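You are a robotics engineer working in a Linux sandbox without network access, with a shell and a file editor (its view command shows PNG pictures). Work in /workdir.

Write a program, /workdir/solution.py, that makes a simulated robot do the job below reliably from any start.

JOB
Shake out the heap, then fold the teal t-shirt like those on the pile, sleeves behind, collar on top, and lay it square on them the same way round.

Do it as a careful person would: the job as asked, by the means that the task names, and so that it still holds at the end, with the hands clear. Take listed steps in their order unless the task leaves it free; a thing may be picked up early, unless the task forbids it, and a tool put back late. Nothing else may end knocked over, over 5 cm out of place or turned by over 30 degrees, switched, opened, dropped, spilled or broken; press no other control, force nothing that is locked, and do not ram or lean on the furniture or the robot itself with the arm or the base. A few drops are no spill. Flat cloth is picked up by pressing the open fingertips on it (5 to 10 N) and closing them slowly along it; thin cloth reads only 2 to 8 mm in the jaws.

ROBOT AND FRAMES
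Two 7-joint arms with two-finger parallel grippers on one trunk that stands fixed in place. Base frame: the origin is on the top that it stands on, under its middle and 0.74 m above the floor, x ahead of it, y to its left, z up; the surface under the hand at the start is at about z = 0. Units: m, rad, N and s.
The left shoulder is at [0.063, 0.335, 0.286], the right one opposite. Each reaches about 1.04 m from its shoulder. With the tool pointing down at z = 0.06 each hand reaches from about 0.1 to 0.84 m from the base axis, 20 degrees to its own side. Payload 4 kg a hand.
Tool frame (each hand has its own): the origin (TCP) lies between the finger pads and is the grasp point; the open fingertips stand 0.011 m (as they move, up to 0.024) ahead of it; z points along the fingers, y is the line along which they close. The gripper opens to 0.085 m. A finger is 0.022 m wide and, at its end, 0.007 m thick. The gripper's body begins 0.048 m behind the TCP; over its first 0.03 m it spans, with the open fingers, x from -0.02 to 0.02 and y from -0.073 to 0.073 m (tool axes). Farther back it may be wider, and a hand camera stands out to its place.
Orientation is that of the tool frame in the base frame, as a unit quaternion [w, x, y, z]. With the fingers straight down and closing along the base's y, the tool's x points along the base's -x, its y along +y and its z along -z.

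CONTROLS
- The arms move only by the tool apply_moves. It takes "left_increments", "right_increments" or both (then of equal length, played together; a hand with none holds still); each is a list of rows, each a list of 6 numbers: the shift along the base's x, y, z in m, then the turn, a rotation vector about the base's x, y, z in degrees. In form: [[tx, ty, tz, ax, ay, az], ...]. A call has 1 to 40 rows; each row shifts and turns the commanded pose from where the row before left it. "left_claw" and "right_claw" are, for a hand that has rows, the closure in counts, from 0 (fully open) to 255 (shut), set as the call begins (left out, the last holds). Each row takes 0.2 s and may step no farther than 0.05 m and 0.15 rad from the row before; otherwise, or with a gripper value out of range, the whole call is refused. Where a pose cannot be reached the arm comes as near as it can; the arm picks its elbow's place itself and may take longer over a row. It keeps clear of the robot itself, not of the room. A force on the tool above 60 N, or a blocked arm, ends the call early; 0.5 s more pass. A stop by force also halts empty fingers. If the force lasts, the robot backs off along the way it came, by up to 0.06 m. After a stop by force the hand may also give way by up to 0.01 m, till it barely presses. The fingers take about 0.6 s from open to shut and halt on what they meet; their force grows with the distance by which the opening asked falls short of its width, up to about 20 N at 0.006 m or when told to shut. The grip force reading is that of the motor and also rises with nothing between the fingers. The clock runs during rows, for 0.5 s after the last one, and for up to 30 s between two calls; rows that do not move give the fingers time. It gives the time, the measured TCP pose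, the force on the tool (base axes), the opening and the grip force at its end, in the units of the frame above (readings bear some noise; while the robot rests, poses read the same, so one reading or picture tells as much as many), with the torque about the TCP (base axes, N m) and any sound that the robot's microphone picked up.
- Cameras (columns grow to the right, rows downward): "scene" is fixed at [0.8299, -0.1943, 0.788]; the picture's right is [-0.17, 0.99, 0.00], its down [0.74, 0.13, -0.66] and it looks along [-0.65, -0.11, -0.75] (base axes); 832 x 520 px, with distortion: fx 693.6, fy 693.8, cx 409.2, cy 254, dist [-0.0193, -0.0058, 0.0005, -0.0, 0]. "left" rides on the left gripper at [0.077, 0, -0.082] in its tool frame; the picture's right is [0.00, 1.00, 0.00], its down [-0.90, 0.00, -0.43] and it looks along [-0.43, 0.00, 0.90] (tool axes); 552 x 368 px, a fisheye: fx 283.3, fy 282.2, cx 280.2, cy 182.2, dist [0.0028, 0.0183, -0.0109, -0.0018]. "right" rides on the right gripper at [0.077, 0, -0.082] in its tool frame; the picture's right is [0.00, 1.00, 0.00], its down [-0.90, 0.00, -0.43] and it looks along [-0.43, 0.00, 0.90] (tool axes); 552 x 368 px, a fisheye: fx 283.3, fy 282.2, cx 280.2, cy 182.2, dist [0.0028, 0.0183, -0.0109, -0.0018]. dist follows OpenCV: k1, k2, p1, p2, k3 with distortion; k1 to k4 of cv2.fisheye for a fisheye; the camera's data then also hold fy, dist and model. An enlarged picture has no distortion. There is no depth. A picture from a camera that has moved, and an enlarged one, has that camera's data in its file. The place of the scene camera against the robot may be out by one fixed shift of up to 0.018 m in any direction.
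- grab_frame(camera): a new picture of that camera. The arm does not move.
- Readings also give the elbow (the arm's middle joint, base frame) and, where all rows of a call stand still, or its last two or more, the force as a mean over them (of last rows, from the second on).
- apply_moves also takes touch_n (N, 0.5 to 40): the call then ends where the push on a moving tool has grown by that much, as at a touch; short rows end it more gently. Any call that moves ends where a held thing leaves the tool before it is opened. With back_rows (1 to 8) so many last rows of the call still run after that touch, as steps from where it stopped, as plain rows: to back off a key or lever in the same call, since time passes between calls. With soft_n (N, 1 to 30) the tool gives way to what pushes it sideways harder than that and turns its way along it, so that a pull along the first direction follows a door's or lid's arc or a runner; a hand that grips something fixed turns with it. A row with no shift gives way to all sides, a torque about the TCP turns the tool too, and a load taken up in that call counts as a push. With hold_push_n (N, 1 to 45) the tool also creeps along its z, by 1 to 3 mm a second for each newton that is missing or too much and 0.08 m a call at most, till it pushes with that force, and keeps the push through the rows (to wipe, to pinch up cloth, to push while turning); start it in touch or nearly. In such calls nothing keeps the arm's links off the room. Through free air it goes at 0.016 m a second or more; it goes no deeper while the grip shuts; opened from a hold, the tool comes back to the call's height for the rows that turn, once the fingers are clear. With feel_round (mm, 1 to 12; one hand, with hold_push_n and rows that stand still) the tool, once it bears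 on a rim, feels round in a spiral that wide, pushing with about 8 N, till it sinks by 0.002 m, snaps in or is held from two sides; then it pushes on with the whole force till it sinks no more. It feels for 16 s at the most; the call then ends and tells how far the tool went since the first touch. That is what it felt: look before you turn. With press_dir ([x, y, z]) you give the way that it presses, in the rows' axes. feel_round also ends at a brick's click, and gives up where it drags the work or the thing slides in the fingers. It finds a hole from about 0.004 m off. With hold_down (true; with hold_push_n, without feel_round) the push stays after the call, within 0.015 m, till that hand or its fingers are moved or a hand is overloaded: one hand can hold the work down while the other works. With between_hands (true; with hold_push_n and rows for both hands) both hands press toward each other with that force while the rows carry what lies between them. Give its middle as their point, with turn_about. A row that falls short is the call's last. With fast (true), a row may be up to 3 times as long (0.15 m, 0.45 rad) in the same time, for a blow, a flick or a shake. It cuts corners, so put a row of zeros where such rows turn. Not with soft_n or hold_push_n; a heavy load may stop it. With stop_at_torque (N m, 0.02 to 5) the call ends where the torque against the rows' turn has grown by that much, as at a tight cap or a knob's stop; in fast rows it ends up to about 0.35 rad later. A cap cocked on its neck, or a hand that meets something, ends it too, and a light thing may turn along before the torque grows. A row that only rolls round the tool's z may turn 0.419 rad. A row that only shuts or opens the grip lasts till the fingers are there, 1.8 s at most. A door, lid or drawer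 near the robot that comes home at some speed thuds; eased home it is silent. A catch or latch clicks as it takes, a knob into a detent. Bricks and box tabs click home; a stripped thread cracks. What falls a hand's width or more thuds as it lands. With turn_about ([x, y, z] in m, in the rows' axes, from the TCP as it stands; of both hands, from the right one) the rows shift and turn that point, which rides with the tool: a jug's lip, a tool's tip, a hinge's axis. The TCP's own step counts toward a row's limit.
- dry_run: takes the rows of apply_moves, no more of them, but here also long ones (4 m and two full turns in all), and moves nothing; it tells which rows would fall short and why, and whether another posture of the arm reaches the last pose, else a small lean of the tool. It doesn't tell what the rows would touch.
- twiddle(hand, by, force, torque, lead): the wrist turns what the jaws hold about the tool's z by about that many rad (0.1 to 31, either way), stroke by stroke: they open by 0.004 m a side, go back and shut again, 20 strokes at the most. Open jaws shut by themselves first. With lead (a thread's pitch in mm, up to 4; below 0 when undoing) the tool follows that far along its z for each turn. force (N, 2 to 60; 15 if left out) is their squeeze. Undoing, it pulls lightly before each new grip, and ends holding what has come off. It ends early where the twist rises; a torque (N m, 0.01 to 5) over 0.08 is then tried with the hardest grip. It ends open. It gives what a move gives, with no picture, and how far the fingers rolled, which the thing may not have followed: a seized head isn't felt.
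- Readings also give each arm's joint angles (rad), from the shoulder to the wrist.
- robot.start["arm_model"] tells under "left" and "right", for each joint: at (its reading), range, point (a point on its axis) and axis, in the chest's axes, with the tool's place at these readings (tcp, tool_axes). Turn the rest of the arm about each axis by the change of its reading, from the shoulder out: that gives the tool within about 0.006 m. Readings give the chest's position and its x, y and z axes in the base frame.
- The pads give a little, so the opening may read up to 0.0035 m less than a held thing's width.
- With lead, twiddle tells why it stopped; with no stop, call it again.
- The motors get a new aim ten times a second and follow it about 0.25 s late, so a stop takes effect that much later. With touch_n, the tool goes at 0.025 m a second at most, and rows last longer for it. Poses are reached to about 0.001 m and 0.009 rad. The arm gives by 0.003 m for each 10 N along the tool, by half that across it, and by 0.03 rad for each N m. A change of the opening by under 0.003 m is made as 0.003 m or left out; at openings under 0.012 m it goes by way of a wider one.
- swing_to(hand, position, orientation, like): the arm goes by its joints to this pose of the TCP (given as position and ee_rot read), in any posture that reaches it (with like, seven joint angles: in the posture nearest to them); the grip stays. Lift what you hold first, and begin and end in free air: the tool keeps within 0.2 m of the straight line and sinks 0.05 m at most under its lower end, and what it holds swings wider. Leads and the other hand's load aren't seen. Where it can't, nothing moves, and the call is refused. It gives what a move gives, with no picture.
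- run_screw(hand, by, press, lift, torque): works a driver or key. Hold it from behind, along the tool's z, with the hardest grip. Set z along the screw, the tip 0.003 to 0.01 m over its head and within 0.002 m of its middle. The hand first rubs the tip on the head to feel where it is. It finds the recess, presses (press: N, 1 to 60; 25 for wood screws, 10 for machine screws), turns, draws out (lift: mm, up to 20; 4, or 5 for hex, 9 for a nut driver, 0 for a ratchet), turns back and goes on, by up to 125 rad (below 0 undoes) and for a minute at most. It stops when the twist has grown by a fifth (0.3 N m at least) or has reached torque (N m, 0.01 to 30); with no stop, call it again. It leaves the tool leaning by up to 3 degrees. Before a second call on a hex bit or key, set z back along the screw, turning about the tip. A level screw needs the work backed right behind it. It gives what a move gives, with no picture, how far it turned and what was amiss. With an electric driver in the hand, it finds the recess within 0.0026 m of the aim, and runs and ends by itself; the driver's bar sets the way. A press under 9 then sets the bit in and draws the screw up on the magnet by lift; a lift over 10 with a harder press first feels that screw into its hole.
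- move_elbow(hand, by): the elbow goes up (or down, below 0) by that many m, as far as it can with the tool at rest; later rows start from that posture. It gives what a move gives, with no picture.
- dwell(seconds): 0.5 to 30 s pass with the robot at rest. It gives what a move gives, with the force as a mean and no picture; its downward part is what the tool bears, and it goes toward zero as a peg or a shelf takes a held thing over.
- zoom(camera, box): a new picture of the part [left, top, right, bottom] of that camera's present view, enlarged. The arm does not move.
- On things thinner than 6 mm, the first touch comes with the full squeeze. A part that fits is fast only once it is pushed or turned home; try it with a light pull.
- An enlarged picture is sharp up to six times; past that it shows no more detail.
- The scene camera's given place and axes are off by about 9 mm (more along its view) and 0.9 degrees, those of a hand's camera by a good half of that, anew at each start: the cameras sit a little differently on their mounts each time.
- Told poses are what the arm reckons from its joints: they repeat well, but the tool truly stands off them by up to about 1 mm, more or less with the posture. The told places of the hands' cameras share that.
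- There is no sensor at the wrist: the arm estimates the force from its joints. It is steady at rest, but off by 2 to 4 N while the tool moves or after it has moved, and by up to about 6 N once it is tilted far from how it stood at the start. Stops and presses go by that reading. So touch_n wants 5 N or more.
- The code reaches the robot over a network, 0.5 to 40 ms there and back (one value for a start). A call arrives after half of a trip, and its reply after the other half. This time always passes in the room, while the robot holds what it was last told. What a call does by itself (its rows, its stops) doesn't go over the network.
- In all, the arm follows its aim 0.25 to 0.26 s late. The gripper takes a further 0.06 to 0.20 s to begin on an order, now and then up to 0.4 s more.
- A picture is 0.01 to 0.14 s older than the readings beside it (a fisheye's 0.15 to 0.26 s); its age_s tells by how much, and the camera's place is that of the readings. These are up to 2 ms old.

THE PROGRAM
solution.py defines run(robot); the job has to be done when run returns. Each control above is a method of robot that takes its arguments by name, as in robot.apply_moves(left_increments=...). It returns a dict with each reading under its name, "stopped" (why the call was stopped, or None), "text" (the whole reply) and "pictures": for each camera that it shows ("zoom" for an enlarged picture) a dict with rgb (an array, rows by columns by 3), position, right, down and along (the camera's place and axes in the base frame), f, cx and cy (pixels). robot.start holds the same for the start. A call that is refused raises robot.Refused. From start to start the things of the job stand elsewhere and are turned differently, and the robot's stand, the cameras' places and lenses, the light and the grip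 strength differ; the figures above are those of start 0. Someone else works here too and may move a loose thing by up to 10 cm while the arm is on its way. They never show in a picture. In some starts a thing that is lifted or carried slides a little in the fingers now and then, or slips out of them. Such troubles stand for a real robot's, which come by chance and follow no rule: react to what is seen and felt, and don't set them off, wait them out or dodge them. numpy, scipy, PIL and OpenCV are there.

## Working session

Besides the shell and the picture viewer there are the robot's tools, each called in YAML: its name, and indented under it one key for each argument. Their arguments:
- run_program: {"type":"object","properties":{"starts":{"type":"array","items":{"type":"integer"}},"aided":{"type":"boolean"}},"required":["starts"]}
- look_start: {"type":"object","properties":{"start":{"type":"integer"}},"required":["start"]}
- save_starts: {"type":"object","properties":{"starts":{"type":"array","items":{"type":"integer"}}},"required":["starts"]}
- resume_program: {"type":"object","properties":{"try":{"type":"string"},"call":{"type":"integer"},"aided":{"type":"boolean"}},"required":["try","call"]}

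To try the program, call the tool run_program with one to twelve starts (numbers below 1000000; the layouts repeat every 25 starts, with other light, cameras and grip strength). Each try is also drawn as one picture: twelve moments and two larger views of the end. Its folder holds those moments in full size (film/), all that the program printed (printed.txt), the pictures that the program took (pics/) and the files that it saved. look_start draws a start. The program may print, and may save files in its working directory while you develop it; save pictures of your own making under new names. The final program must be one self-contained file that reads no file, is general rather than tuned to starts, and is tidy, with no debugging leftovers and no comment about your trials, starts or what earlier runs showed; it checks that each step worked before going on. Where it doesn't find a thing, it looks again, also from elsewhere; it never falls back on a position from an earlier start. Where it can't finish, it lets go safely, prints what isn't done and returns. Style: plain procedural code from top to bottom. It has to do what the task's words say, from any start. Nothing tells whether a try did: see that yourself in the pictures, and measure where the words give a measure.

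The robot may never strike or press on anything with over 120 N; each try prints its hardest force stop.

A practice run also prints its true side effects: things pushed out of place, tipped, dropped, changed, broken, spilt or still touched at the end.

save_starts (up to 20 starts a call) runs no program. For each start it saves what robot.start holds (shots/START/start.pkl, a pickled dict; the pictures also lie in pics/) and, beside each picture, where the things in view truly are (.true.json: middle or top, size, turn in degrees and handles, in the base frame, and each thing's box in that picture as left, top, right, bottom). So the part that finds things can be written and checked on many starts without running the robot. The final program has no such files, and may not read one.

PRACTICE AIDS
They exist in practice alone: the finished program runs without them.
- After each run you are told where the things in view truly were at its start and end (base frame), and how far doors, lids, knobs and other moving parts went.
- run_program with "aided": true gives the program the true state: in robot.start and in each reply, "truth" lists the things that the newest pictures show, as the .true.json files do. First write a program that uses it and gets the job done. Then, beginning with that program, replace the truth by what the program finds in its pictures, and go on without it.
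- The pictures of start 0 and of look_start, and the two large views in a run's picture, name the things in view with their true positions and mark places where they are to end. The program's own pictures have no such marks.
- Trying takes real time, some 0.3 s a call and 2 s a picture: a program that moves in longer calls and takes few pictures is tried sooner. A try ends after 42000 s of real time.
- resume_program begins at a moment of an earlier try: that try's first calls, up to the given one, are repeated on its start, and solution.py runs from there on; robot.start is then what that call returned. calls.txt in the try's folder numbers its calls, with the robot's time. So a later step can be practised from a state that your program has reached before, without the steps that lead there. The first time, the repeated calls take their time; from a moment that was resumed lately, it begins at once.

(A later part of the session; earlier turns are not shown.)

```bash
cd /workdir; cat src/a_motion.py
```

```text
"""Shake out a heaped t-shirt, fold it like those on the pile and lay it square on them.

1. Find the pile, and use its print to true up the right hand's camera.
2. Lift the shirt by a tip, shake it, take its lowest corner too and draw it flat over the table's edge.
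3. Lift it by the shoulders and lay it front up with its lower half tucked under.
4. Lift it along one side fold and lay it on the pile so that both sides and sleeves come under it.
Every step is checked in a picture or in the fingers, and is done again where it failed.
"""
from contextlib import suppress

import cv2
import numpy as np
from scipy.ndimage import gaussian_filter1d
from scipy.optimize import least_squares, minimize
from scipy.spatial.transform import Rotation

HANDS = ("left", "right")
OTHER = {"left": "right", "right": "left"}
SIDE = {"left": 1, "right": -1}
OPEN = 0.085            # full opening of the jaws
TIP = 0.024             # shut fingertips ahead of the TCP
STEPS = 30              # steps of the job, repeats included, before it is given up
TRIES = 4               # pinches at one place before another is tried
HELD = 0.0012           # smallest opening that means cloth in the jaws

# Balls (x, y, z in the tool frame, radius) that cover a hand, and the radii of those along the arm.
HAND_BALLS = np.array([[0, 0, 0, .02], [0, .04, -.06, .025], [0, -.04, -.06, .025], [0, 0, -.11, .045],
                       [0, 0, -.16, .047], [0, 0, -.21, .047], [0, 0, -.26, .05], [.077, 0, -.09, .025],
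                       [.06, .025, -.15, .025], [.06, -.025, -.15, .025]])
RADII = np.r_[[0.05] * 3, [0.058] * 7, [0.052] * 5, HAND_BALLS[:, 3]]

# Balls (base frame) that cover the robot's mast, which leans backward, with its bracket and head.
MAST = np.vstack([np.linspace([-.022, 0, .13, .025], [-.155, 0, .68, .03], 10),
                  [[-.07, 0, .13, .025], [-.115, 0, .13, .025], [-.15, 0, .76, .04],
                   [-.115, .04, .83, .075], [-.115, -.04, .83, .075]]])

# Joint angles through which either arm swings its hand level over the mast's head, to work behind the trunk.
OVER_THE_TOP = np.array([[0.8, -0.1, 0, 1.1, 0, 1.1, 1.2], [0.6, -0.25, -0.3, 0.45, 0, 1.1, 0],
                         [0.45, -0.25, -1.3, 0.45, 0, 0.98, 0], [0.3, -0.22, -2.3, 0.45, 0, 0.9, 0],
                         [0.3, -0.45, -2.4, 1.35, -0.3, 1.45, 0]])

# The job is described in a work frame whose x runs along the pile's shirts, from the collar down. With the
# work ahead of the trunk that is the base frame; behind it, the frame is turned with the pile.
AHEAD = {
    "lead": "left",                                         # the hand on the pile's side, which shakes the shirt
    "swivel": 0,                                            # degrees by which the elbows stand out
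    "rear": 0.26,                                           # room behind the shoulders
    "parked": {"left": (0.44, 0.44), "right": (0.3, -0.72)},    # places out of the way, in the base frame
    "scan": [0.1, -0.15, -0.4, 0.25],                       # y of the views in which the pile is sought
    "over": ([0.28, -0.6], [0.46, 0]),                      # bounds of the views from above
    "shake": (0.38, -0.25),                                 # where the shirt is shaken
    "landing": (0.33, -0.47, 0.8),                          # from where it is lowered after that
    "spin": 0,                                              # degrees that turn its lowest corner to the other hand
    "laying": {"left": [(-0.24, -0.4), (-0.2, -0.15)],      # where each hand lays it down, x from the table's edge
               "right": [(-0.16, -0.6), (-0.19, -0.17)]},
}
BEHIND = {
    "lead": "right",
    "swivel": 30,
    "rear": 0.1,
    "parked": {"left": (-0.32, 0.36), "right": (-0.42, -0.42)},
    "scan": [0.25, 0.45, 0.12],
    "over": ([0.28, -0.1], [0.34, 0]),
    "shake": (0.44, -0.08),
    "landing": (0.52, -0.13, 0.83),
    "spin": 100,
    "laying": {"left": [(-0.15, -0.37), (-0.15, -0.1)], "right": [(-0.19, -0.13), (-0.44, -0.1)]},
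}
TRUNK_PLACE = (0.2, -0.4)

# The plan view into which all pictures are redrawn: rows run along x, columns along y.
CELL = 0.002
PLAN = np.stack(np.meshgrid(np.arange(-0.1, 0.75, CELL), np.arange(-0.9, 0.7, CELL), indexing="ij"), -1)

# The cut of a t-shirt.
SHIRT_LENGTH = 0.652    # collar tips to hem
COLLAR_RISE = 0.028     # collar tips above the shoulders at the side folds
PRINT_DEPTH = 0.200     # collar tips to the middle of the chest print
SHOULDER = 0.148        # collar tip to the place where a shoulder is held
SLEEVE = 0.32           # collar tip to the end of a sleeve
SLOPE = 23              # degrees by which a shoulder falls away from the collar
HALF_YOKE = np.array([[0.04, 0.014], [0.076, 0], [0.1, 0.017], [0.136, 0.032], [0.174, 0.047], [0.208, 0.062]])
EASE = 0.006            # a fresh, round fold comes out this much larger than a pressed one
SIDE_GAP = 0.06         # opening with which the side fold is pinched

# What is left to do, by the state in which the shirt was last put down.
UNDONE = {"heap": "the shirt is not folded neatly, and does not lie square on the pile.",
          "spread": "the shirt is shaken out, but is neither folded nor laid on the pile.",
          "halved": "the shirt is only folded in half, and is not laid square on the pile."}

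rig = {}                # the robot, its last reply, its commanded poses and what has been measured


# ---------------------------------------------------------------- geometry

def unit(v):
    return v / (np.linalg.norm(v, axis=-1, keepdims=True) + 1e-12)


def turn(vector):
    return Rotation.from_rotvec(vector).as_matrix()


def turn_between(before, after):
    return Rotation.from_matrix(after @ before.T).as_rotvec()


def bearing(v):
    return np.degrees(np.arctan2(v[1], v[0]))


def axes(yaw):
    """Rows: the level direction with this bearing, and the one to its left."""
    c, s = np.cos(np.radians(yaw)), np.sin(np.radians(yaw))
    return np.array([[c, s], [-s, c]])


def near_angle(angle, wanted, period=360):
    return angle - period * np.round((angle - wanted) / period)


def excess(v):
    return np.maximum(v, 0) ** 2


# ---------------------------------------------------------------- moving

def at(x, y, z, yaw, lean=0, firm=1, tilt=0):
    """A waypoint of the fingertips. yaw is the bearing of the hand's camera side, lean the wanted lean of
    the fingers toward it, tilt that to its right, and firm how strongly they are kept to the tilt."""
    return np.array([x, y, z, yaw, np.radians(lean), np.radians(tilt), 1 / min(firm, 3), 1 / firm])


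def tool_axes(yaw, lean):
    """Tool orientations for yaws and leans (toward the camera side, and across it)."""
    c, s = np.cos(np.radians(yaw)), np.sin(np.radians(yaw))
    x, y = np.stack([c, s, 0 * c], -1), np.stack([s, -c, 0 * c], -1)
    tilt = lean[..., :1] * y - lean[..., 1:] * x
    return turn(tilt.reshape(-1, 3)).reshape(tilt.shape + (3,)) @ np.stack([x, y, np.cross(x, y)], -1)


def where(hand):
    """The commanded pose of a hand as a waypoint."""
    tcp, frame = rig["aim"][hand]
    normal = np.cross([0, 0, -1], frame[:, 2])
    tilt = unit(normal) * np.arctan2(np.linalg.norm(normal), -frame[2, 2])
    upright = turn(-tilt) @ frame
    return np.r_[tcp + TIP * frame[:, 2], bearing(upright[:, 0]), tilt @ upright[:, 1], -tilt @ upright[:, 0], 1, 1]


def outward(hand, point):
    """The yaw at which an arm's wrist is untwisted over a point: about its bearing from the shoulder."""
    return bearing(np.asarray(point)[:2] - rig["shoulder"][hand][:2]) + SIDE[hand] * rig["swivel"]


def to_work(points):
    return np.array(points) @ rig["work"] + rig["origin"]


def set_work_frame(yaw, origin=(0, 0)):
    """Work in a frame turned by yaw from the base's, in which the base's origin is at this place."""
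    rig.update(work=turn([0, 0, np.radians(yaw)]), origin=np.r_[origin, 0])
    start = rig["robot"].start
    for hand in HANDS:
        joints = np.array(start["arm_model"][hand]["point"]) + start["chest position"]
        rig["shoulder"][hand] = to_work(np.r_[joints[0, :2], joints[1, 2]])
    read_aims()


def read_aims():
    for hand in HANDS:
        w, x, y, z = rig["reply"][hand + "_ee_rot"]
        frame = Rotation.from_quat([x, y, z, w]).as_matrix()
        rig["aim"][hand] = to_work(rig["reply"][hand + "_position"]), rig["work"].T @ frame


def arm_balls(hand, tips, frames):
    """Centres of balls along an arm in its plain posture, and how far the poses strain its joints."""
    upper, fore, palm = rig["links"]
    shoulder = rig["shoulder"][hand]
    tcp = tips - TIP * frames[..., 2]
    wrist = tcp - palm * frames[..., 2]
    line = unit(wrist - shoulder)
    reach = np.linalg.norm(wrist - shoulder, axis=-1)
    cos = np.clip((upper ** 2 + reach ** 2 - fore ** 2) / (2 * upper * reach), -1, 0.999)[..., None]
    up, swivel = unit([0, 0, 1] - line * line[..., 2:]), np.radians(SIDE[hand] * rig["swivel"])
    out = np.cos(swivel) * up + np.sin(swivel) * np.cross(line, up)
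    elbow = shoulder + upper * (cos * line + np.sqrt(1 - cos ** 2) * out)
    bend = np.arccos(np.clip((unit(wrist - elbow) * frames[..., 2]).sum(-1), -1, 1))
    strain = (excess(reach - (upper + fore - 0.02)) + excess(0.265 - reach) + 0.05 * excess(bend - 1.9)
              + 0.2 * excess(0.13 - reach * np.hypot(line[..., 0], line[..., 1])))
    foot = shoulder * [1, 1, 0] + np.outer([0.04, 0.12, 0.2], [0, 0, 1])
    balls = [np.broadcast_to(foot, wrist.shape[:-1] + (3, 3)),
             shoulder + np.linspace(0, 1, 7)[:, None] * (elbow - shoulder)[..., None, :],
             elbow[..., None, :] + np.linspace(0.2, 1, 5)[:, None] * (wrist - elbow)[..., None, :],
             tcp[..., None, :] + HAND_BALLS[:, :3] @ np.swapaxes(frames, -1, -2)]
    return np.concatenate(balls, -2), strain


def crowding(path, leans):
    """For each step of a path: squared lack of reach, and of room between the arms, to the mast and behind."""
    balls, total, rear = [], 0, rig["shoulder"]["right"][0] - rig["rear"]
    for i, hand in enumerate(HANDS):
        p, strain = arm_balls(hand, path[:, i, :3], tool_axes(path[:, i, 3], leans[..., i, :]))
        own = np.linalg.norm(p[..., 15:, None, :] - p[..., None, :7, :], axis=-1) - RADII[15:, None] - RADII[:7]
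        total = total + strain + excess(0.02 - own).sum((-1, -2))
        mast = np.linalg.norm(p[..., None, :] - to_work(MAST[:, :3]), axis=-1) - RADII[:, None] - MAST[:, 3]
        trunk = np.linalg.norm((p - to_work([-0.01, 0, 0]))[..., :2], axis=-1) - RADII
        total = total + excess(0.03 - mast).sum((-1, -2)) + excess(0.075 - trunk).sum(-1)
        total = total + excess(RADII + rear - p[..., 0]).sum(-1)
        balls.append(p)
    room = np.linalg.norm(balls[0][..., :, None, :] - balls[1][..., None, :, :], axis=-1) - RADII[:, None] - RADII
    return total + excess(0.035 - room).sum((-1, -2))


def plan(ways):
    """Tool poses along the waypoints, with the hands leant just enough to reach and to clear each other."""
    count = max(len(way) for way in ways.values())
    corners = []
    for hand in HANDS:
        way = [where(hand)] + list(ways.get(hand, []))
        way = np.array(way + way[-1:] * (count + 1 - len(way)))
        way[0, 6:] = np.maximum(way[1, 6:], 0.2)
        way[:, 3] = [near_angle(point[3], outward(hand, point)) for point in way]
        corners.append(way)
    corners = np.stack(corners, 1)
    path = []
    for a, b in zip(corners, corners[1:]):
        steps = int(max(np.linalg.norm((b - a)[:, :3], axis=1).max() / 0.12, np.abs(b - a)[:, 3].max() / 60)) + 1
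        path += [a + (b - a) * (k + 1) / steps for k in range(steps)]
    path = np.array(path)
    first = corners[0, :, 4:6]
    moving = np.array([[hand in ways] for hand in HANDS])
    probes = np.vstack([np.zeros(4), 1e-4 * np.eye(4)]).reshape(5, 1, 2, 2)

    def cost(tenths):
        leans = tenths.reshape(-1, 2, 2) / 10
        crowd = 2000 * crowding(path, leans + probes)
        change = np.diff(np.concatenate([first[None], leans]), axis=0)
        off = leans - path[..., 4:6]
        slope = ((crowd[1:] - crowd[0]).T / 1e-4).reshape(-1, 2, 2) + 2 * off / path[..., 6:] + 4 * change
        slope[:-1] -= 4 * change[1:]
        total = crowd[0].sum() + (off ** 2 / path[..., 6:]).sum() + 2 * (change ** 2).sum()
        return total, (slope * moving).ravel() / 10

    guess = np.where(moving, (path[..., 4:6] + first) / 2, first)
    best = minimize(cost, 10 * guess.ravel(), jac=True, method="L-BFGS-B", options={"maxiter": 80, "ftol": 1e-5})
    leans = best.x.reshape(-1, 2, 2) / 10
    if crowding(path, leans).max() > 0.025 ** 2:
        raise RuntimeError("the arms have no room for a move")
    return {hand: [(tip - TIP * frame[:, 2], frame)
                   for tip, frame in zip(path[:, i, :3], tool_axes(path[:, i, 3], leans[:, i]))]
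            for i, hand in enumerate(HANDS) if hand in ways}


def joint_signs(hand):
    return np.array([-SIDE[hand], 1, SIDE[hand], 1, SIDE[hand], 1, SIDE[hand]])


def plain_posture(hand, point):
    """Joint angles at a waypoint with the elbow up and nothing twisted; bent over backward behind the trunk."""
    frame = tool_axes(point[3], point[4:6])
    upper, fore = unit(np.diff(arm_balls(hand, point[:3], frame)[0][[3, 9, 14]], axis=0)) @ rig["work"].T
    hinge, elbow = unit(np.cross(upper, fore)), np.arccos(upper @ fore)
    upper_frame = np.array([np.cross(hinge, upper), hinge, upper]).T
    wrist_turn = (upper_frame @ turn([0, elbow, 0])).T @ rig["work"] @ frame * [-1, -1, 1]
    shoulder, wrist = Rotation.from_matrix([upper_frame, wrist_turn]).as_euler("ZYZ")
    if rig["behind"] or abs(shoulder[2]) > np.pi / 2:
        shoulder = shoulder * [1, -1, 1] + [np.pi, 0, np.pi]
    if abs(wrist[0]) > 2:
        wrist = wrist * [1, -1, 1] + [np.pi, 0, np.pi]
    return near_angle(np.r_[shoulder, elbow, wrist], 0, 2 * np.pi) * joint_signs(hand)


def swing(hand, tcp, frame, joints):
    """Go to a pose by the joints, into the posture nearest to these joint angles."""
    quaternion = Rotation.from_matrix(rig["work"] @ frame).as_quat()
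    rig["reply"] = rig["robot"].swing_to(hand=hand, position=(rig["work"] @ (tcp - rig["origin"])).tolist(),
                                         orientation=np.roll(quaternion, 1).tolist(), like=joints.tolist())
    rig["aim"][hand] = tcp, frame
    if rig["reply"]["stopped"]:
        read_aims()
        raise RuntimeError(rig["reply"]["stopped"])


def swing_to_point(hand, point):
    frame = tool_axes(point[3], point[4:6])
    swing(hand, point[:3] - TIP * frame[:, 2], frame, plain_posture(hand, point))


def swing_to_joints(hand, joints):
    angles = joints * joint_signs(hand)
    upper = rig["work"].T @ Rotation.from_euler("ZYZ", angles[:3]).as_matrix()
    fore = upper @ turn([0, angles[3], 0])
    frame = fore @ Rotation.from_euler("ZYZ", angles[4:]).as_matrix() * [-1, -1, 1]
    swing(hand, rig["shoulder"][hand] + rig["links"] @ [upper[:, 2], fore[:, 2], frame[:, 2]], frame, joints)


def untwist(hands, most):
    """Elbows wander as the hands move: bring back those whose upper arm is twisted by more than most."""
    for hand in hands:
        twist = rig["reply"][hand + "_joint angles"][2] - plain_posture(hand, where(hand))[2]
        if abs(twist) > most and where(hand)[2] > 0.12:
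            with suppress(rig["robot"].Refused):
                swing_to_point(hand, where(hand))


def play(rows, gaps=None, fast=False):
    """Send rows to the robot; gives how many of them were reached."""
    claws = {hand + "_claw": int(round(255 * (1 - gap / OPEN))) for hand, gap in (gaps or {}).items()}
    count = len(next(iter(rows.values())))
    for i in range(0, count, 40):
        part = {hand + "_increments": (np.reshape(own[i:i + 40], (-1, 3)) @ rig["work"].T).reshape(-1, 6).tolist()
                for hand, own in rows.items()}
        reply = rig["reply"] = rig["robot"].apply_moves(**part, **claws, fast=fast)
        short = [int(reply[key].split()[1].strip(",")) for key in reply if "out of reach" in key]
        if reply["stopped"] or short:
            read_aims()
            if reply["stopped"]:
                raise RuntimeError(reply["stopped"])
            return i + min(short) - 1
    return count


def follow(poses, speed, gaps=None, tries=3):
    """Move the tools through poses together, at an even speed with a soft start and end."""
    poses = {hand: [rig["aim"][hand]] + way for hand, way in poses.items()}
    spin = min(max(3.5 * speed, 0.7), 1.8)
    spans = np.max([[max(np.linalg.norm(b[0] - a[0]) / speed, np.linalg.norm(turn_between(a[1], b[1])) / spin)
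                     for a, b in zip(way, way[1:])] for way in poses.values()], axis=0) / 0.2 + 1e-6
    shares = np.ones(int(np.ceil(spans.sum())))
    if len(shares) > 3:
        shares = np.r_[0.5, shares[1:], 0.5]
    marks = np.interp(np.cumsum(shares) / shares.sum() * spans.sum(), np.r_[0, np.cumsum(spans)], range(len(spans) + 1))
    stations, rows = {}, {}
    for hand, way in poses.items():
        own = stations[hand] = way[:1]
        for mark in marks:
            i = min(int(mark), len(spans) - 1)
            a, b = way[i:i + 2]
            own.append((a[0] + (mark - i) * (b[0] - a[0]), turn((mark - i) * turn_between(a[1], b[1])) @ a[1]))
        rows[hand] = [np.r_[b[0] - a[0], np.degrees(turn_between(a[1], b[1]))] for a, b in zip(own, own[1:])]
    size = np.array(list(rows.values()))
    fast = np.linalg.norm(size[..., :3], axis=-1).max() > 0.0499 or np.linalg.norm(size[..., 3:], axis=-1).max() > 8.5
    reached = play(rows, gaps, bool(fast))
    if reached == len(marks):
        rig["aim"].update({hand: way[-1] for hand, way in poses.items()})
    elif tries > 1:
        untwist(HANDS, 0)
        follow({hand: own[reached + 1:] for hand, own in stations.items()}, speed, gaps, tries - 1)
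    else:
        raise RuntimeError("a hand fell short of its aim")


def move(ways, speed=0.45, gaps=None):
    if not all(holds(hand) for hand in HANDS):
        untwist(HANDS, 0.9)
    follow(plan(ways), speed, gaps)


def set_jaws(gaps):
    play({hand: [np.zeros(6)] for hand in gaps}, gaps)


def wait(seconds):
    rig["reply"] = rig["robot"].dwell(seconds=seconds)


def holds(hand):
    return HELD < rig["reply"][hand + "_finger_gap"] < 0.025


def pinch(spots, gap, height=0.0):
    """Press the open fingertips on the cloth at each hand's (x, y, yaw), shut them slowly along it,
    and try the hold with a short lift."""
    def pressing(hand, opening, lift=0.0):
        frame = rig["aim"][hand][1]
        ahead = TIP - 0.013 * (max(opening - 0.008, 0) / 0.077) ** 2
        z = height + lift - 0.001 + 0.011 * abs(frame[2, 0]) + opening / 2 * abs(frame[2, 1])
        return [(np.r_[spots[hand][:2], z] - ahead * frame[:, 2], frame)]

    move({hand: [at(x, y, height + 0.13, yaw, firm=3)] for hand, (x, y, yaw) in spots.items()},
         gaps=dict.fromkeys(spots, gap))
    untwist(spots, 0.35)
    move({hand: [at(x, y, height + 0.06, yaw, firm=30), at(x, y, height + 0.012, yaw, firm=300)]
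          for hand, (x, y, yaw) in spots.items()}, 0.2)
    follow({hand: pressing(hand, gap) for hand in spots}, 0.045)
    closing = [(opening, 0) for opening in np.linspace(gap, 0, round(gap / 0.015) + 1)[1:-1]]
    for opening, lift in closing + [(0.008, 0), (0, 0), (0, 0.004), (0, 0.05)]:
        with suppress(RuntimeError):    # cloth that gives way or slips ends a call; the opening tells which it was
            follow({hand: pressing(hand, opening, lift) for hand in spots}, 0.15, dict.fromkeys(spots, opening))
    if not all(holds(hand) for hand in spots):
        follow({hand: pressing(hand, 0, 0.01) for hand in spots}, 0.15)
        let_go(spots)
        raise RuntimeError("the fingers got no hold")


def let_go(hands, gap=0.04):
    """Open the jaws and rise clear of the cloth."""
    set_jaws(dict.fromkeys(hands, gap))
    move({hand: [at(*where(hand)[:2], max(where(hand)[2], 0.15), where(hand)[3], firm=3)] for hand in hands}, 0.3)


def parked(hand):
    place = to_work([*rig["parked"][hand], 0.3])
    return at(*place, outward(hand, place))
```

```bash
cd /workdir; cat src/b_see.py
```

```text
# ---------------------------------------------------------------- seeing

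def pixels(picture, points, mount=np.zeros(6)):
    """Where points show in a hand's fisheye picture; mount is the camera's shift and turn on its mount."""
    frame = np.array([picture["right"], picture["down"], picture["along"]])
    local = ((points - np.array(picture["position"])) @ frame.T - mount[:3]) @ turn(mount[3:])
    radius = np.hypot(local[..., 0], local[..., 1]) + 1e-12
    angle = np.arctan2(radius, local[..., 2])
    bent = angle * np.polyval(np.r_[picture["dist"][::-1], 1], np.minimum(angle, 1.2) ** 2)
    return local[..., :2] * (bent / radius)[..., None] * [picture["f"], picture["fy"]] + [picture["cx"], picture["cy"]]


def take_picture(hand):
    """A picture from a hand's camera, once the arm has come to rest."""
    wait(0.5)
    picture = rig["robot"].grab_frame(camera=hand)["pictures"][hand]
    turned = {name: np.array(picture[name]) @ rig["work"] for name in ("right", "down", "along")}
    return dict(picture, **turned, position=to_work(picture["position"]), hand=hand)


def balanced(rgb):
    """The colours of a picture, scaled so that the bright table top is a neutral grey, overexposed or not."""
    light = rgb.sum(-1) * (rgb.max(-1) < 250)
    white = np.median(rgb[light >= np.percentile(light, 92)], axis=0)
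    return (200 * np.minimum(rgb / white, 255 / white.max())).astype(np.float32)


def plan_view(picture, height):
    """The picture redrawn as seen from straight above, true for things at this height."""
    points = np.dstack([PLAN, np.full(PLAN.shape[:2], height)])
    uv = pixels(picture, points, rig["mount"][picture["hand"]]).astype(np.float32)
    return cv2.remap(balanced(picture["rgb"]), uv[..., 0], uv[..., 1], cv2.INTER_LINEAR)


def disc(radius):
    return cv2.getStructuringElement(cv2.MORPH_ELLIPSE, (2 * round(radius / CELL) + 1,) * 2)


def teal_tint(rgb):
    colour = cv2.GaussianBlur(rgb, (0, 0), 0.7)
    return (colour[..., 1:].min(-1) - colour[..., 0]) / (colour.sum(-1) + 30)


def work_is_behind(picture):
    """Whether the teal things in a picture of the scene lie behind the trunk."""
    teal = (teal_tint(balanced(picture["rgb"])) > 0.06).astype(np.uint8)
    rows, columns = np.nonzero(cv2.morphologyEx(teal, cv2.MORPH_OPEN, np.ones((7, 7))))
    rays = (np.c_[columns - picture["cx"], rows - picture["cy"], 0 * rows + picture["f"]]
            @ [picture["right"], picture["down"], picture["along"]])
    return len(rays) > 0 and np.median(picture["position"][0] - picture["position"][2] * rays[:, 0] / rays[:, 2]) < 0


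def teal_patches(view, region=True):
    """Filled masks of the teal things in a plan view, largest first."""
    tint = teal_tint(view)
    teal = tint > 0.27 * np.median(np.r_[tint[tint > 0.07], 0.1])
    teal = cv2.morphologyEx((teal & region).astype(np.uint8), cv2.MORPH_OPEN, disc(CELL))
    rims = sorted(cv2.findContours(teal, cv2.RETR_EXTERNAL, cv2.CHAIN_APPROX_NONE)[0], key=cv2.contourArea)[::-1]
    return [cv2.drawContours(np.zeros_like(teal), [rim], 0, 1, -1) for rim in rims
            if cv2.contourArea(rim) * CELL ** 2 > 0.002]


def outline(patch):
    """The rim of a patch, anticlockwise, with one point a cell."""
    rim = max(cv2.findContours(patch, cv2.RETR_EXTERNAL, cv2.CHAIN_APPROX_NONE)[0], key=len)[:, 0]
    rim = gaussian_filter1d(PLAN[rim[:, 1], rim[:, 0]], 1.2, axis=0, mode="wrap")
    if cv2.contourArea(rim.astype(np.float32), True) < 0:
        rim = rim[::-1]
    run_of = np.r_[0, np.cumsum(np.linalg.norm(np.diff(rim, axis=0), axis=1))]
    return np.stack([np.interp(np.arange(0, run_of[-1], CELL), run_of, column) for column in rim.T], 1)


def find_print(view, patch):
    """The white chest print on a patch as two points on its long axis, right one first, or None."""
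    inside = cv2.erode(patch, disc(0.012)) > 0
    if not inside.any():
        return None
    red = view[..., 0]
    cloth, brightest = np.median(red[inside]), np.percentile(red[inside], 99.7)
    if brightest < 1.45 * cloth:
        return None
    white = np.clip((red - cloth) / (brightest - cloth) - 0.3, 0, 0.5) * inside
    count, labels = cv2.connectedComponents(cv2.dilate((white > 0.1).astype(np.uint8), disc(0.012)))
    for label in sorted(range(1, count), key=lambda k: -white[labels == k].sum())[:3]:
        points, weights = PLAN[labels == label], white[labels == label]
        middle = np.average(points, axis=0, weights=weights)
        spread, directions = np.linalg.eigh(np.cov(points.T, aweights=weights, bias=True))
        if 0.006 ** 2 < spread[0] < 0.024 ** 2 and 0.028 ** 2 < spread[1] < 0.055 ** 2:
            arm = directions[:, 1] * np.sqrt(spread[1]) * (1 if directions[1, 1] > 0 else -1)
            return np.array([middle - arm, middle + arm])
    return None


def find_pile(picture, height):
    """The teal oblong with a print on it: its middle, yaw (from collar to fold), length, width and print."""
    view = plan_view(picture, height)
    for patch in teal_patches(view):
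        rim, mark = outline(patch), find_print(view, patch)
        _, sides, angle = cv2.minAreaRect(rim.astype(np.float32))
        if mark is None or patch.sum() * CELL ** 2 < 0.8 * np.prod(sides) or not 0.2 < min(sides) <= max(sides) < 0.45:
            continue
        yaw = near_angle(angle, bearing(mark[1] - mark[0]) - 90, 90)
        along, across = axes(yaw) @ (rim - mark.mean(0)).T
        left, right = (np.median(across[(abs(along) < 0.12) & (across * side > 0)]) for side in (1, -1))
        collar, fold = along.min(), np.median(along[(abs(across) < 0.1) & (along > 0)])
        middle = mark.mean(0) + np.array([collar + fold, left + right]) / 2 @ axes(yaw)
        return {"middle": middle, "yaw": yaw, "length": fold - collar, "width": left - right, "top": height,
                "print": mark, "slant": bearing(mark[1] - mark[0]) - yaw, "near": rim[:, 1].min()}
    return None


def true_up_camera(pictures, height):
    """Fit the right camera's seat to views of the pile's print from all round; gives the pile's height."""
    seen = []
    for picture in pictures:
        view = plan_view(picture, height)
        for patch in teal_patches(view):
            mark = find_print(view, patch)
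            if mark is not None and np.linalg.norm(mark - rig["pile"]["print"], axis=1).max() < 0.05:
                seen.append((picture, pixels(picture, np.c_[mark, [height] * 2])))
    if len(seen) < 4:
        return None

    def misfit(x):
        mark = np.c_[x[6:10].reshape(2, 2), [x[10]] * 2]
        off = np.array([pixels(picture, mark, x[:6]) - uv for picture, uv in seen])
        return np.r_[off.mean(1).ravel() / 0.4, (off[:, 1] - off[:, 0]).ravel() / 1.5, x[:3] / 0.004, x[3:6] / 0.008]

    fit = least_squares(misfit, np.r_[np.zeros(6), rig["pile"]["print"].ravel(), height], x_scale=0.01)
    if np.abs(fit.fun).max() > 5:
        return None
    rig["mount"]["right"] = fit.x[:6]
    return fit.x[10]


def find_table_edge(picture):
    """x of the table's far edge: where its bright top ends, beside the pile."""
    x, y = PLAN[:, 0, 0], PLAN[0, :, 1]
    red = plan_view(picture, 0)[:, (y < rig["pile"]["near"] - 0.03) & (y > -0.65), 0]
    light = np.percentile(red, 60, axis=1)
    in_view = np.roll(red.min(1) > 0, -5) & (x > rig["pile"]["middle"][0] + 0.05)
    return x[np.argmin(gaussian_filter1d(light, 1.5, order=1) * in_view)]


def beside_pile():
    """Mask of the part of the plan view in which the shirt is worked on."""
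    behind = PLAN[..., 0] < rig["pile"]["middle"][0] - rig["pile"]["length"] / 2 - 0.04
    return (PLAN[..., 1] > -0.85) & ((PLAN[..., 1] < rig["pile"]["near"] - 0.015) | behind)


def grip_on_tip(patch, tip):
    """(x, y, yaw) for pinching a tip of cloth: a little inside it, closing where the cloth is narrowest."""
    cloth = PLAN[patch > 0]
    spot = cloth[np.linalg.norm(cloth - tip, axis=1) < 0.042].mean(0)
    near = cloth[np.linalg.norm(cloth - spot, axis=1) < 0.06] - spot
    yaw = min(range(0, 180, 10), key=lambda a: np.exp(-(near @ axes(a)[0] / 0.02) ** 2).sum())
    return spot[0], spot[1], yaw


def find_tip(patch, toward, missed):
    """The point of a patch that stands out farthest, the more so toward a side, among those that a hand can get at
    and away from those where a pinch has just missed."""
    free = (PLAN[..., 0] < rig["edge"] - 0.015) & (PLAN[..., 1] < rig["pile"]["near"] - 0.04) & (PLAN[..., 1] > -0.73)
    ahead = (PLAN - rig["origin"][:2]) @ rig["work"][0, :2]
    free &= ahead < 0 if rig["behind"] else ahead > 0.1
    feet = [(rig["origin"], 0.15), (to_work([-0.11, 0, 0]), 0.09)] + [(p, 0.17) for p in rig["shoulder"].values()]
    for place, room in feet + [(tip, 0.015 * 2 ** i) for i, tip in enumerate(missed)]:
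        free &= np.linalg.norm(PLAN - place[:2], axis=-1) > min(room, 0.17)
    score = np.linalg.norm(PLAN - PLAN[patch > 0].mean(0) + toward, axis=-1) * patch * free
    return PLAN.reshape(-1, 2)[score.argmax()] if score.any() else None


def find_yoke(rim, reach=5):
    """Indices of the two collar tips on an outline that shows the neck and both shoulders, or None.
    reach is how many points of HALF_YOKE beyond the neck have to match on each side."""
    count = len(rim)
    before, after = unit(rim - np.roll(rim, 7, 0)), unit(np.roll(rim, -7, 0) - rim)
    bend = np.arctan2(before[:, 0] * after[:, 1] - before[:, 1] * after[:, 0], (before * after).sum(1))
    tips = np.flatnonzero((bend > 0.5) & (bend >= np.max([np.roll(bend, k) for k in range(-6, 7)], axis=0)))
    half = HALF_YOKE[:reach + 1]
    shape = np.vstack([half[::-1] * [-1, 1], [[0, 0.019]], half]) @ [1, 1j]
    steps = np.round(np.array([0, 0.03, 0.07, 0.11, SHOULDER])[:reach] / CELL).astype(int)
    best, least = None, 0.0026 * reach
    for a in tips:
        for b in a + (tips - a) % count:
            if not 0.13 < (b - a) * CELL < 0.21:
                continue
            points = rim[np.r_[a - steps[::-1], a + (b - a) * np.arange(1, 4) // 4, b + steps] % count] @ [1, 1j]
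            points, model = points - points.mean(), shape - shape.mean()
            points = points * np.exp(-1j * np.angle(points @ model.conj()))
            dip = (points[reach + 1] - (points[reach - 1] + points[reach + 3]) / 2).imag
            misfit = np.sqrt(np.mean(np.abs(points - model) ** 2))
            if dip > 0.008 and misfit < least:
                best, least = (a, b), misfit
    return best


def along_shoulders(view, patch, distance, inset=0.0):
    """(x, y, yaw) inside the outline at this distance from either collar tip, or None where the neck doesn't show.
    The wearer's left side comes first."""
    rim = outline(patch)
    yoke = find_yoke(rim)
    if yoke is None:
        return None
    spots = []
    for i in (yoke[0] - round(distance / CELL), yoke[1] + round(distance / CELL)):
        yaw = bearing(rim[(i + 12) % len(rim)] - rim[(i - 12) % len(rim)])
        spots.append(np.r_[rim[i % len(rim)] + inset * axes(yaw)[1], yaw])
    collar = rim[np.array(yoke) % len(rim)]
    chest = collar.mean(0) + 0.17 * axes(bearing(collar[1] - collar[0]))[1]
    red = view[(np.linalg.norm(PLAN - chest, axis=-1) < 0.07) & (cv2.erode(patch, disc(0.012)) > 0), 0]
    front_up = (red > 1.6 * np.median(view[patch > 0, 0])).sum() > 60
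    return spots if front_up else spots[::-1]


def find_shoulders(view, patch, deeper):
    """Each hand's (x, y, yaw) for pinching a shoulder so that the shirt will hang facing along x, or None."""
    spots = along_shoulders(view, patch, SHOULDER, 0.01 + deeper / 2)
    if spots is None:
        return None
    lead, other = rig["lead"], OTHER[rig["lead"]]
    line = (spots[1] - spots[0])[:2]
    crossed = unit(line) @ unit(rig["shoulder"][other] - rig["shoulder"][lead])[:2] < 0.6
    if crossed or max(spots[0][0], spots[1][0]) > rig["edge"] - 0.02:
        return None
    return {hand: (x, y, near_angle(yaw, bearing(line), 180)) for hand, (x, y, yaw) in zip((lead, other), spots)}


def find_chest(view, patch):
    """Middle and yaw of the print on a shirt that lies front up, along x and with its collar laid out, or None."""
    mark = find_print(view, patch)
    if mark is None:
        return None
    yaw = bearing(mark[1] - mark[0]) - rig["pile"]["slant"]
    along, across = axes(yaw) @ (outline(patch) - mark.mean(0)).T
    if abs(yaw) > 20 or along[abs(across) < 0.1].min() > 0.035 - PRINT_DEPTH:
        return None
    return mark.mean(0), yaw


def find_half_fold(view, patch):
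    """A shirt lying front up with its lower half under it: middle of the fold, yaw toward it and length."""
    found = find_chest(view, patch)
    if found is None:
        return None
    rim, (chest, yaw) = outline(patch), found
    along, across = axes(yaw) @ (rim - chest).T
    on_fold = (along > 0) & (abs(across) < 0.15)
    slope, depth = np.polyfit(across[on_fold], along[on_fold], 1)
    bow = np.abs(along[on_fold] - depth - slope * across[on_fold]).max()
    if bow > 0.015 or min(across.max(), -across.min()) < 0.19:
        return None
    yaw -= np.degrees(np.arctan(slope)) / 2
    collar = np.array([-PRINT_DEPTH, 0])
    yoke = find_yoke(rim, 2)
    if yoke is not None:
        seen = axes(yaw) @ (rim[np.array(yoke) % len(rim)].mean(0) - chest)
        collar = seen if np.linalg.norm(seen - collar) < 0.025 else collar
    return {"fold": chest + np.array([depth, collar[1] / 2]) @ axes(yaw), "yaw": yaw, "length": depth - collar[0],
            "skew": slope}


def find_overhang(picture):
    """The same for a half-folded shirt lying across the pile, from its print and the side that is on the table."""
    pile = rig["pile"]
    view = plan_view(picture, pile["top"])
    high, low = teal_patches(view), teal_patches(plan_view(picture, 0.004))
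    found = find_chest(view, high[0]) if high and low else None
    if found is None:
        return None
    chest, yaw = found
    along, across = axes(yaw) @ (outline(low[0]) - chest).T
    if across[along > 0].min() > -0.19:
        return None
    step = 0.18 * pile["top"]   # cloth taken up by the way down from the pile
    on_side_fold = abs(across - step + (pile["width"] + EASE) / 2) < 0.012
    shoulder, depth = np.percentile(along[on_side_fold], [25, 75])
    return {"fold": chest + np.array([depth, step]) @ axes(yaw), "yaw": yaw, "skew": 0,
            "length": depth - shoulder + COLLAR_RISE}


def creasing(view, patch, chest):
    """Contrast of the sharpest crease on a folded shirt, leaving out its collar and print."""
    along, across = np.moveaxis((PLAN - chest) @ axes(rig["pile"]["yaw"]).T, -1, 0)
    plain = (cv2.erode(patch, disc(0.016)) > 0) & (along > -0.08) & ((abs(along) > 0.05) | (abs(across) > 0.095))
    light = np.log(view[..., 1:].mean(-1) + 1)
    contrast = np.abs(cv2.GaussianBlur(light, (0, 0), 1.5) - cv2.GaussianBlur(light, (0, 0), 3))
    return np.percentile(contrast[plain], 99)
```

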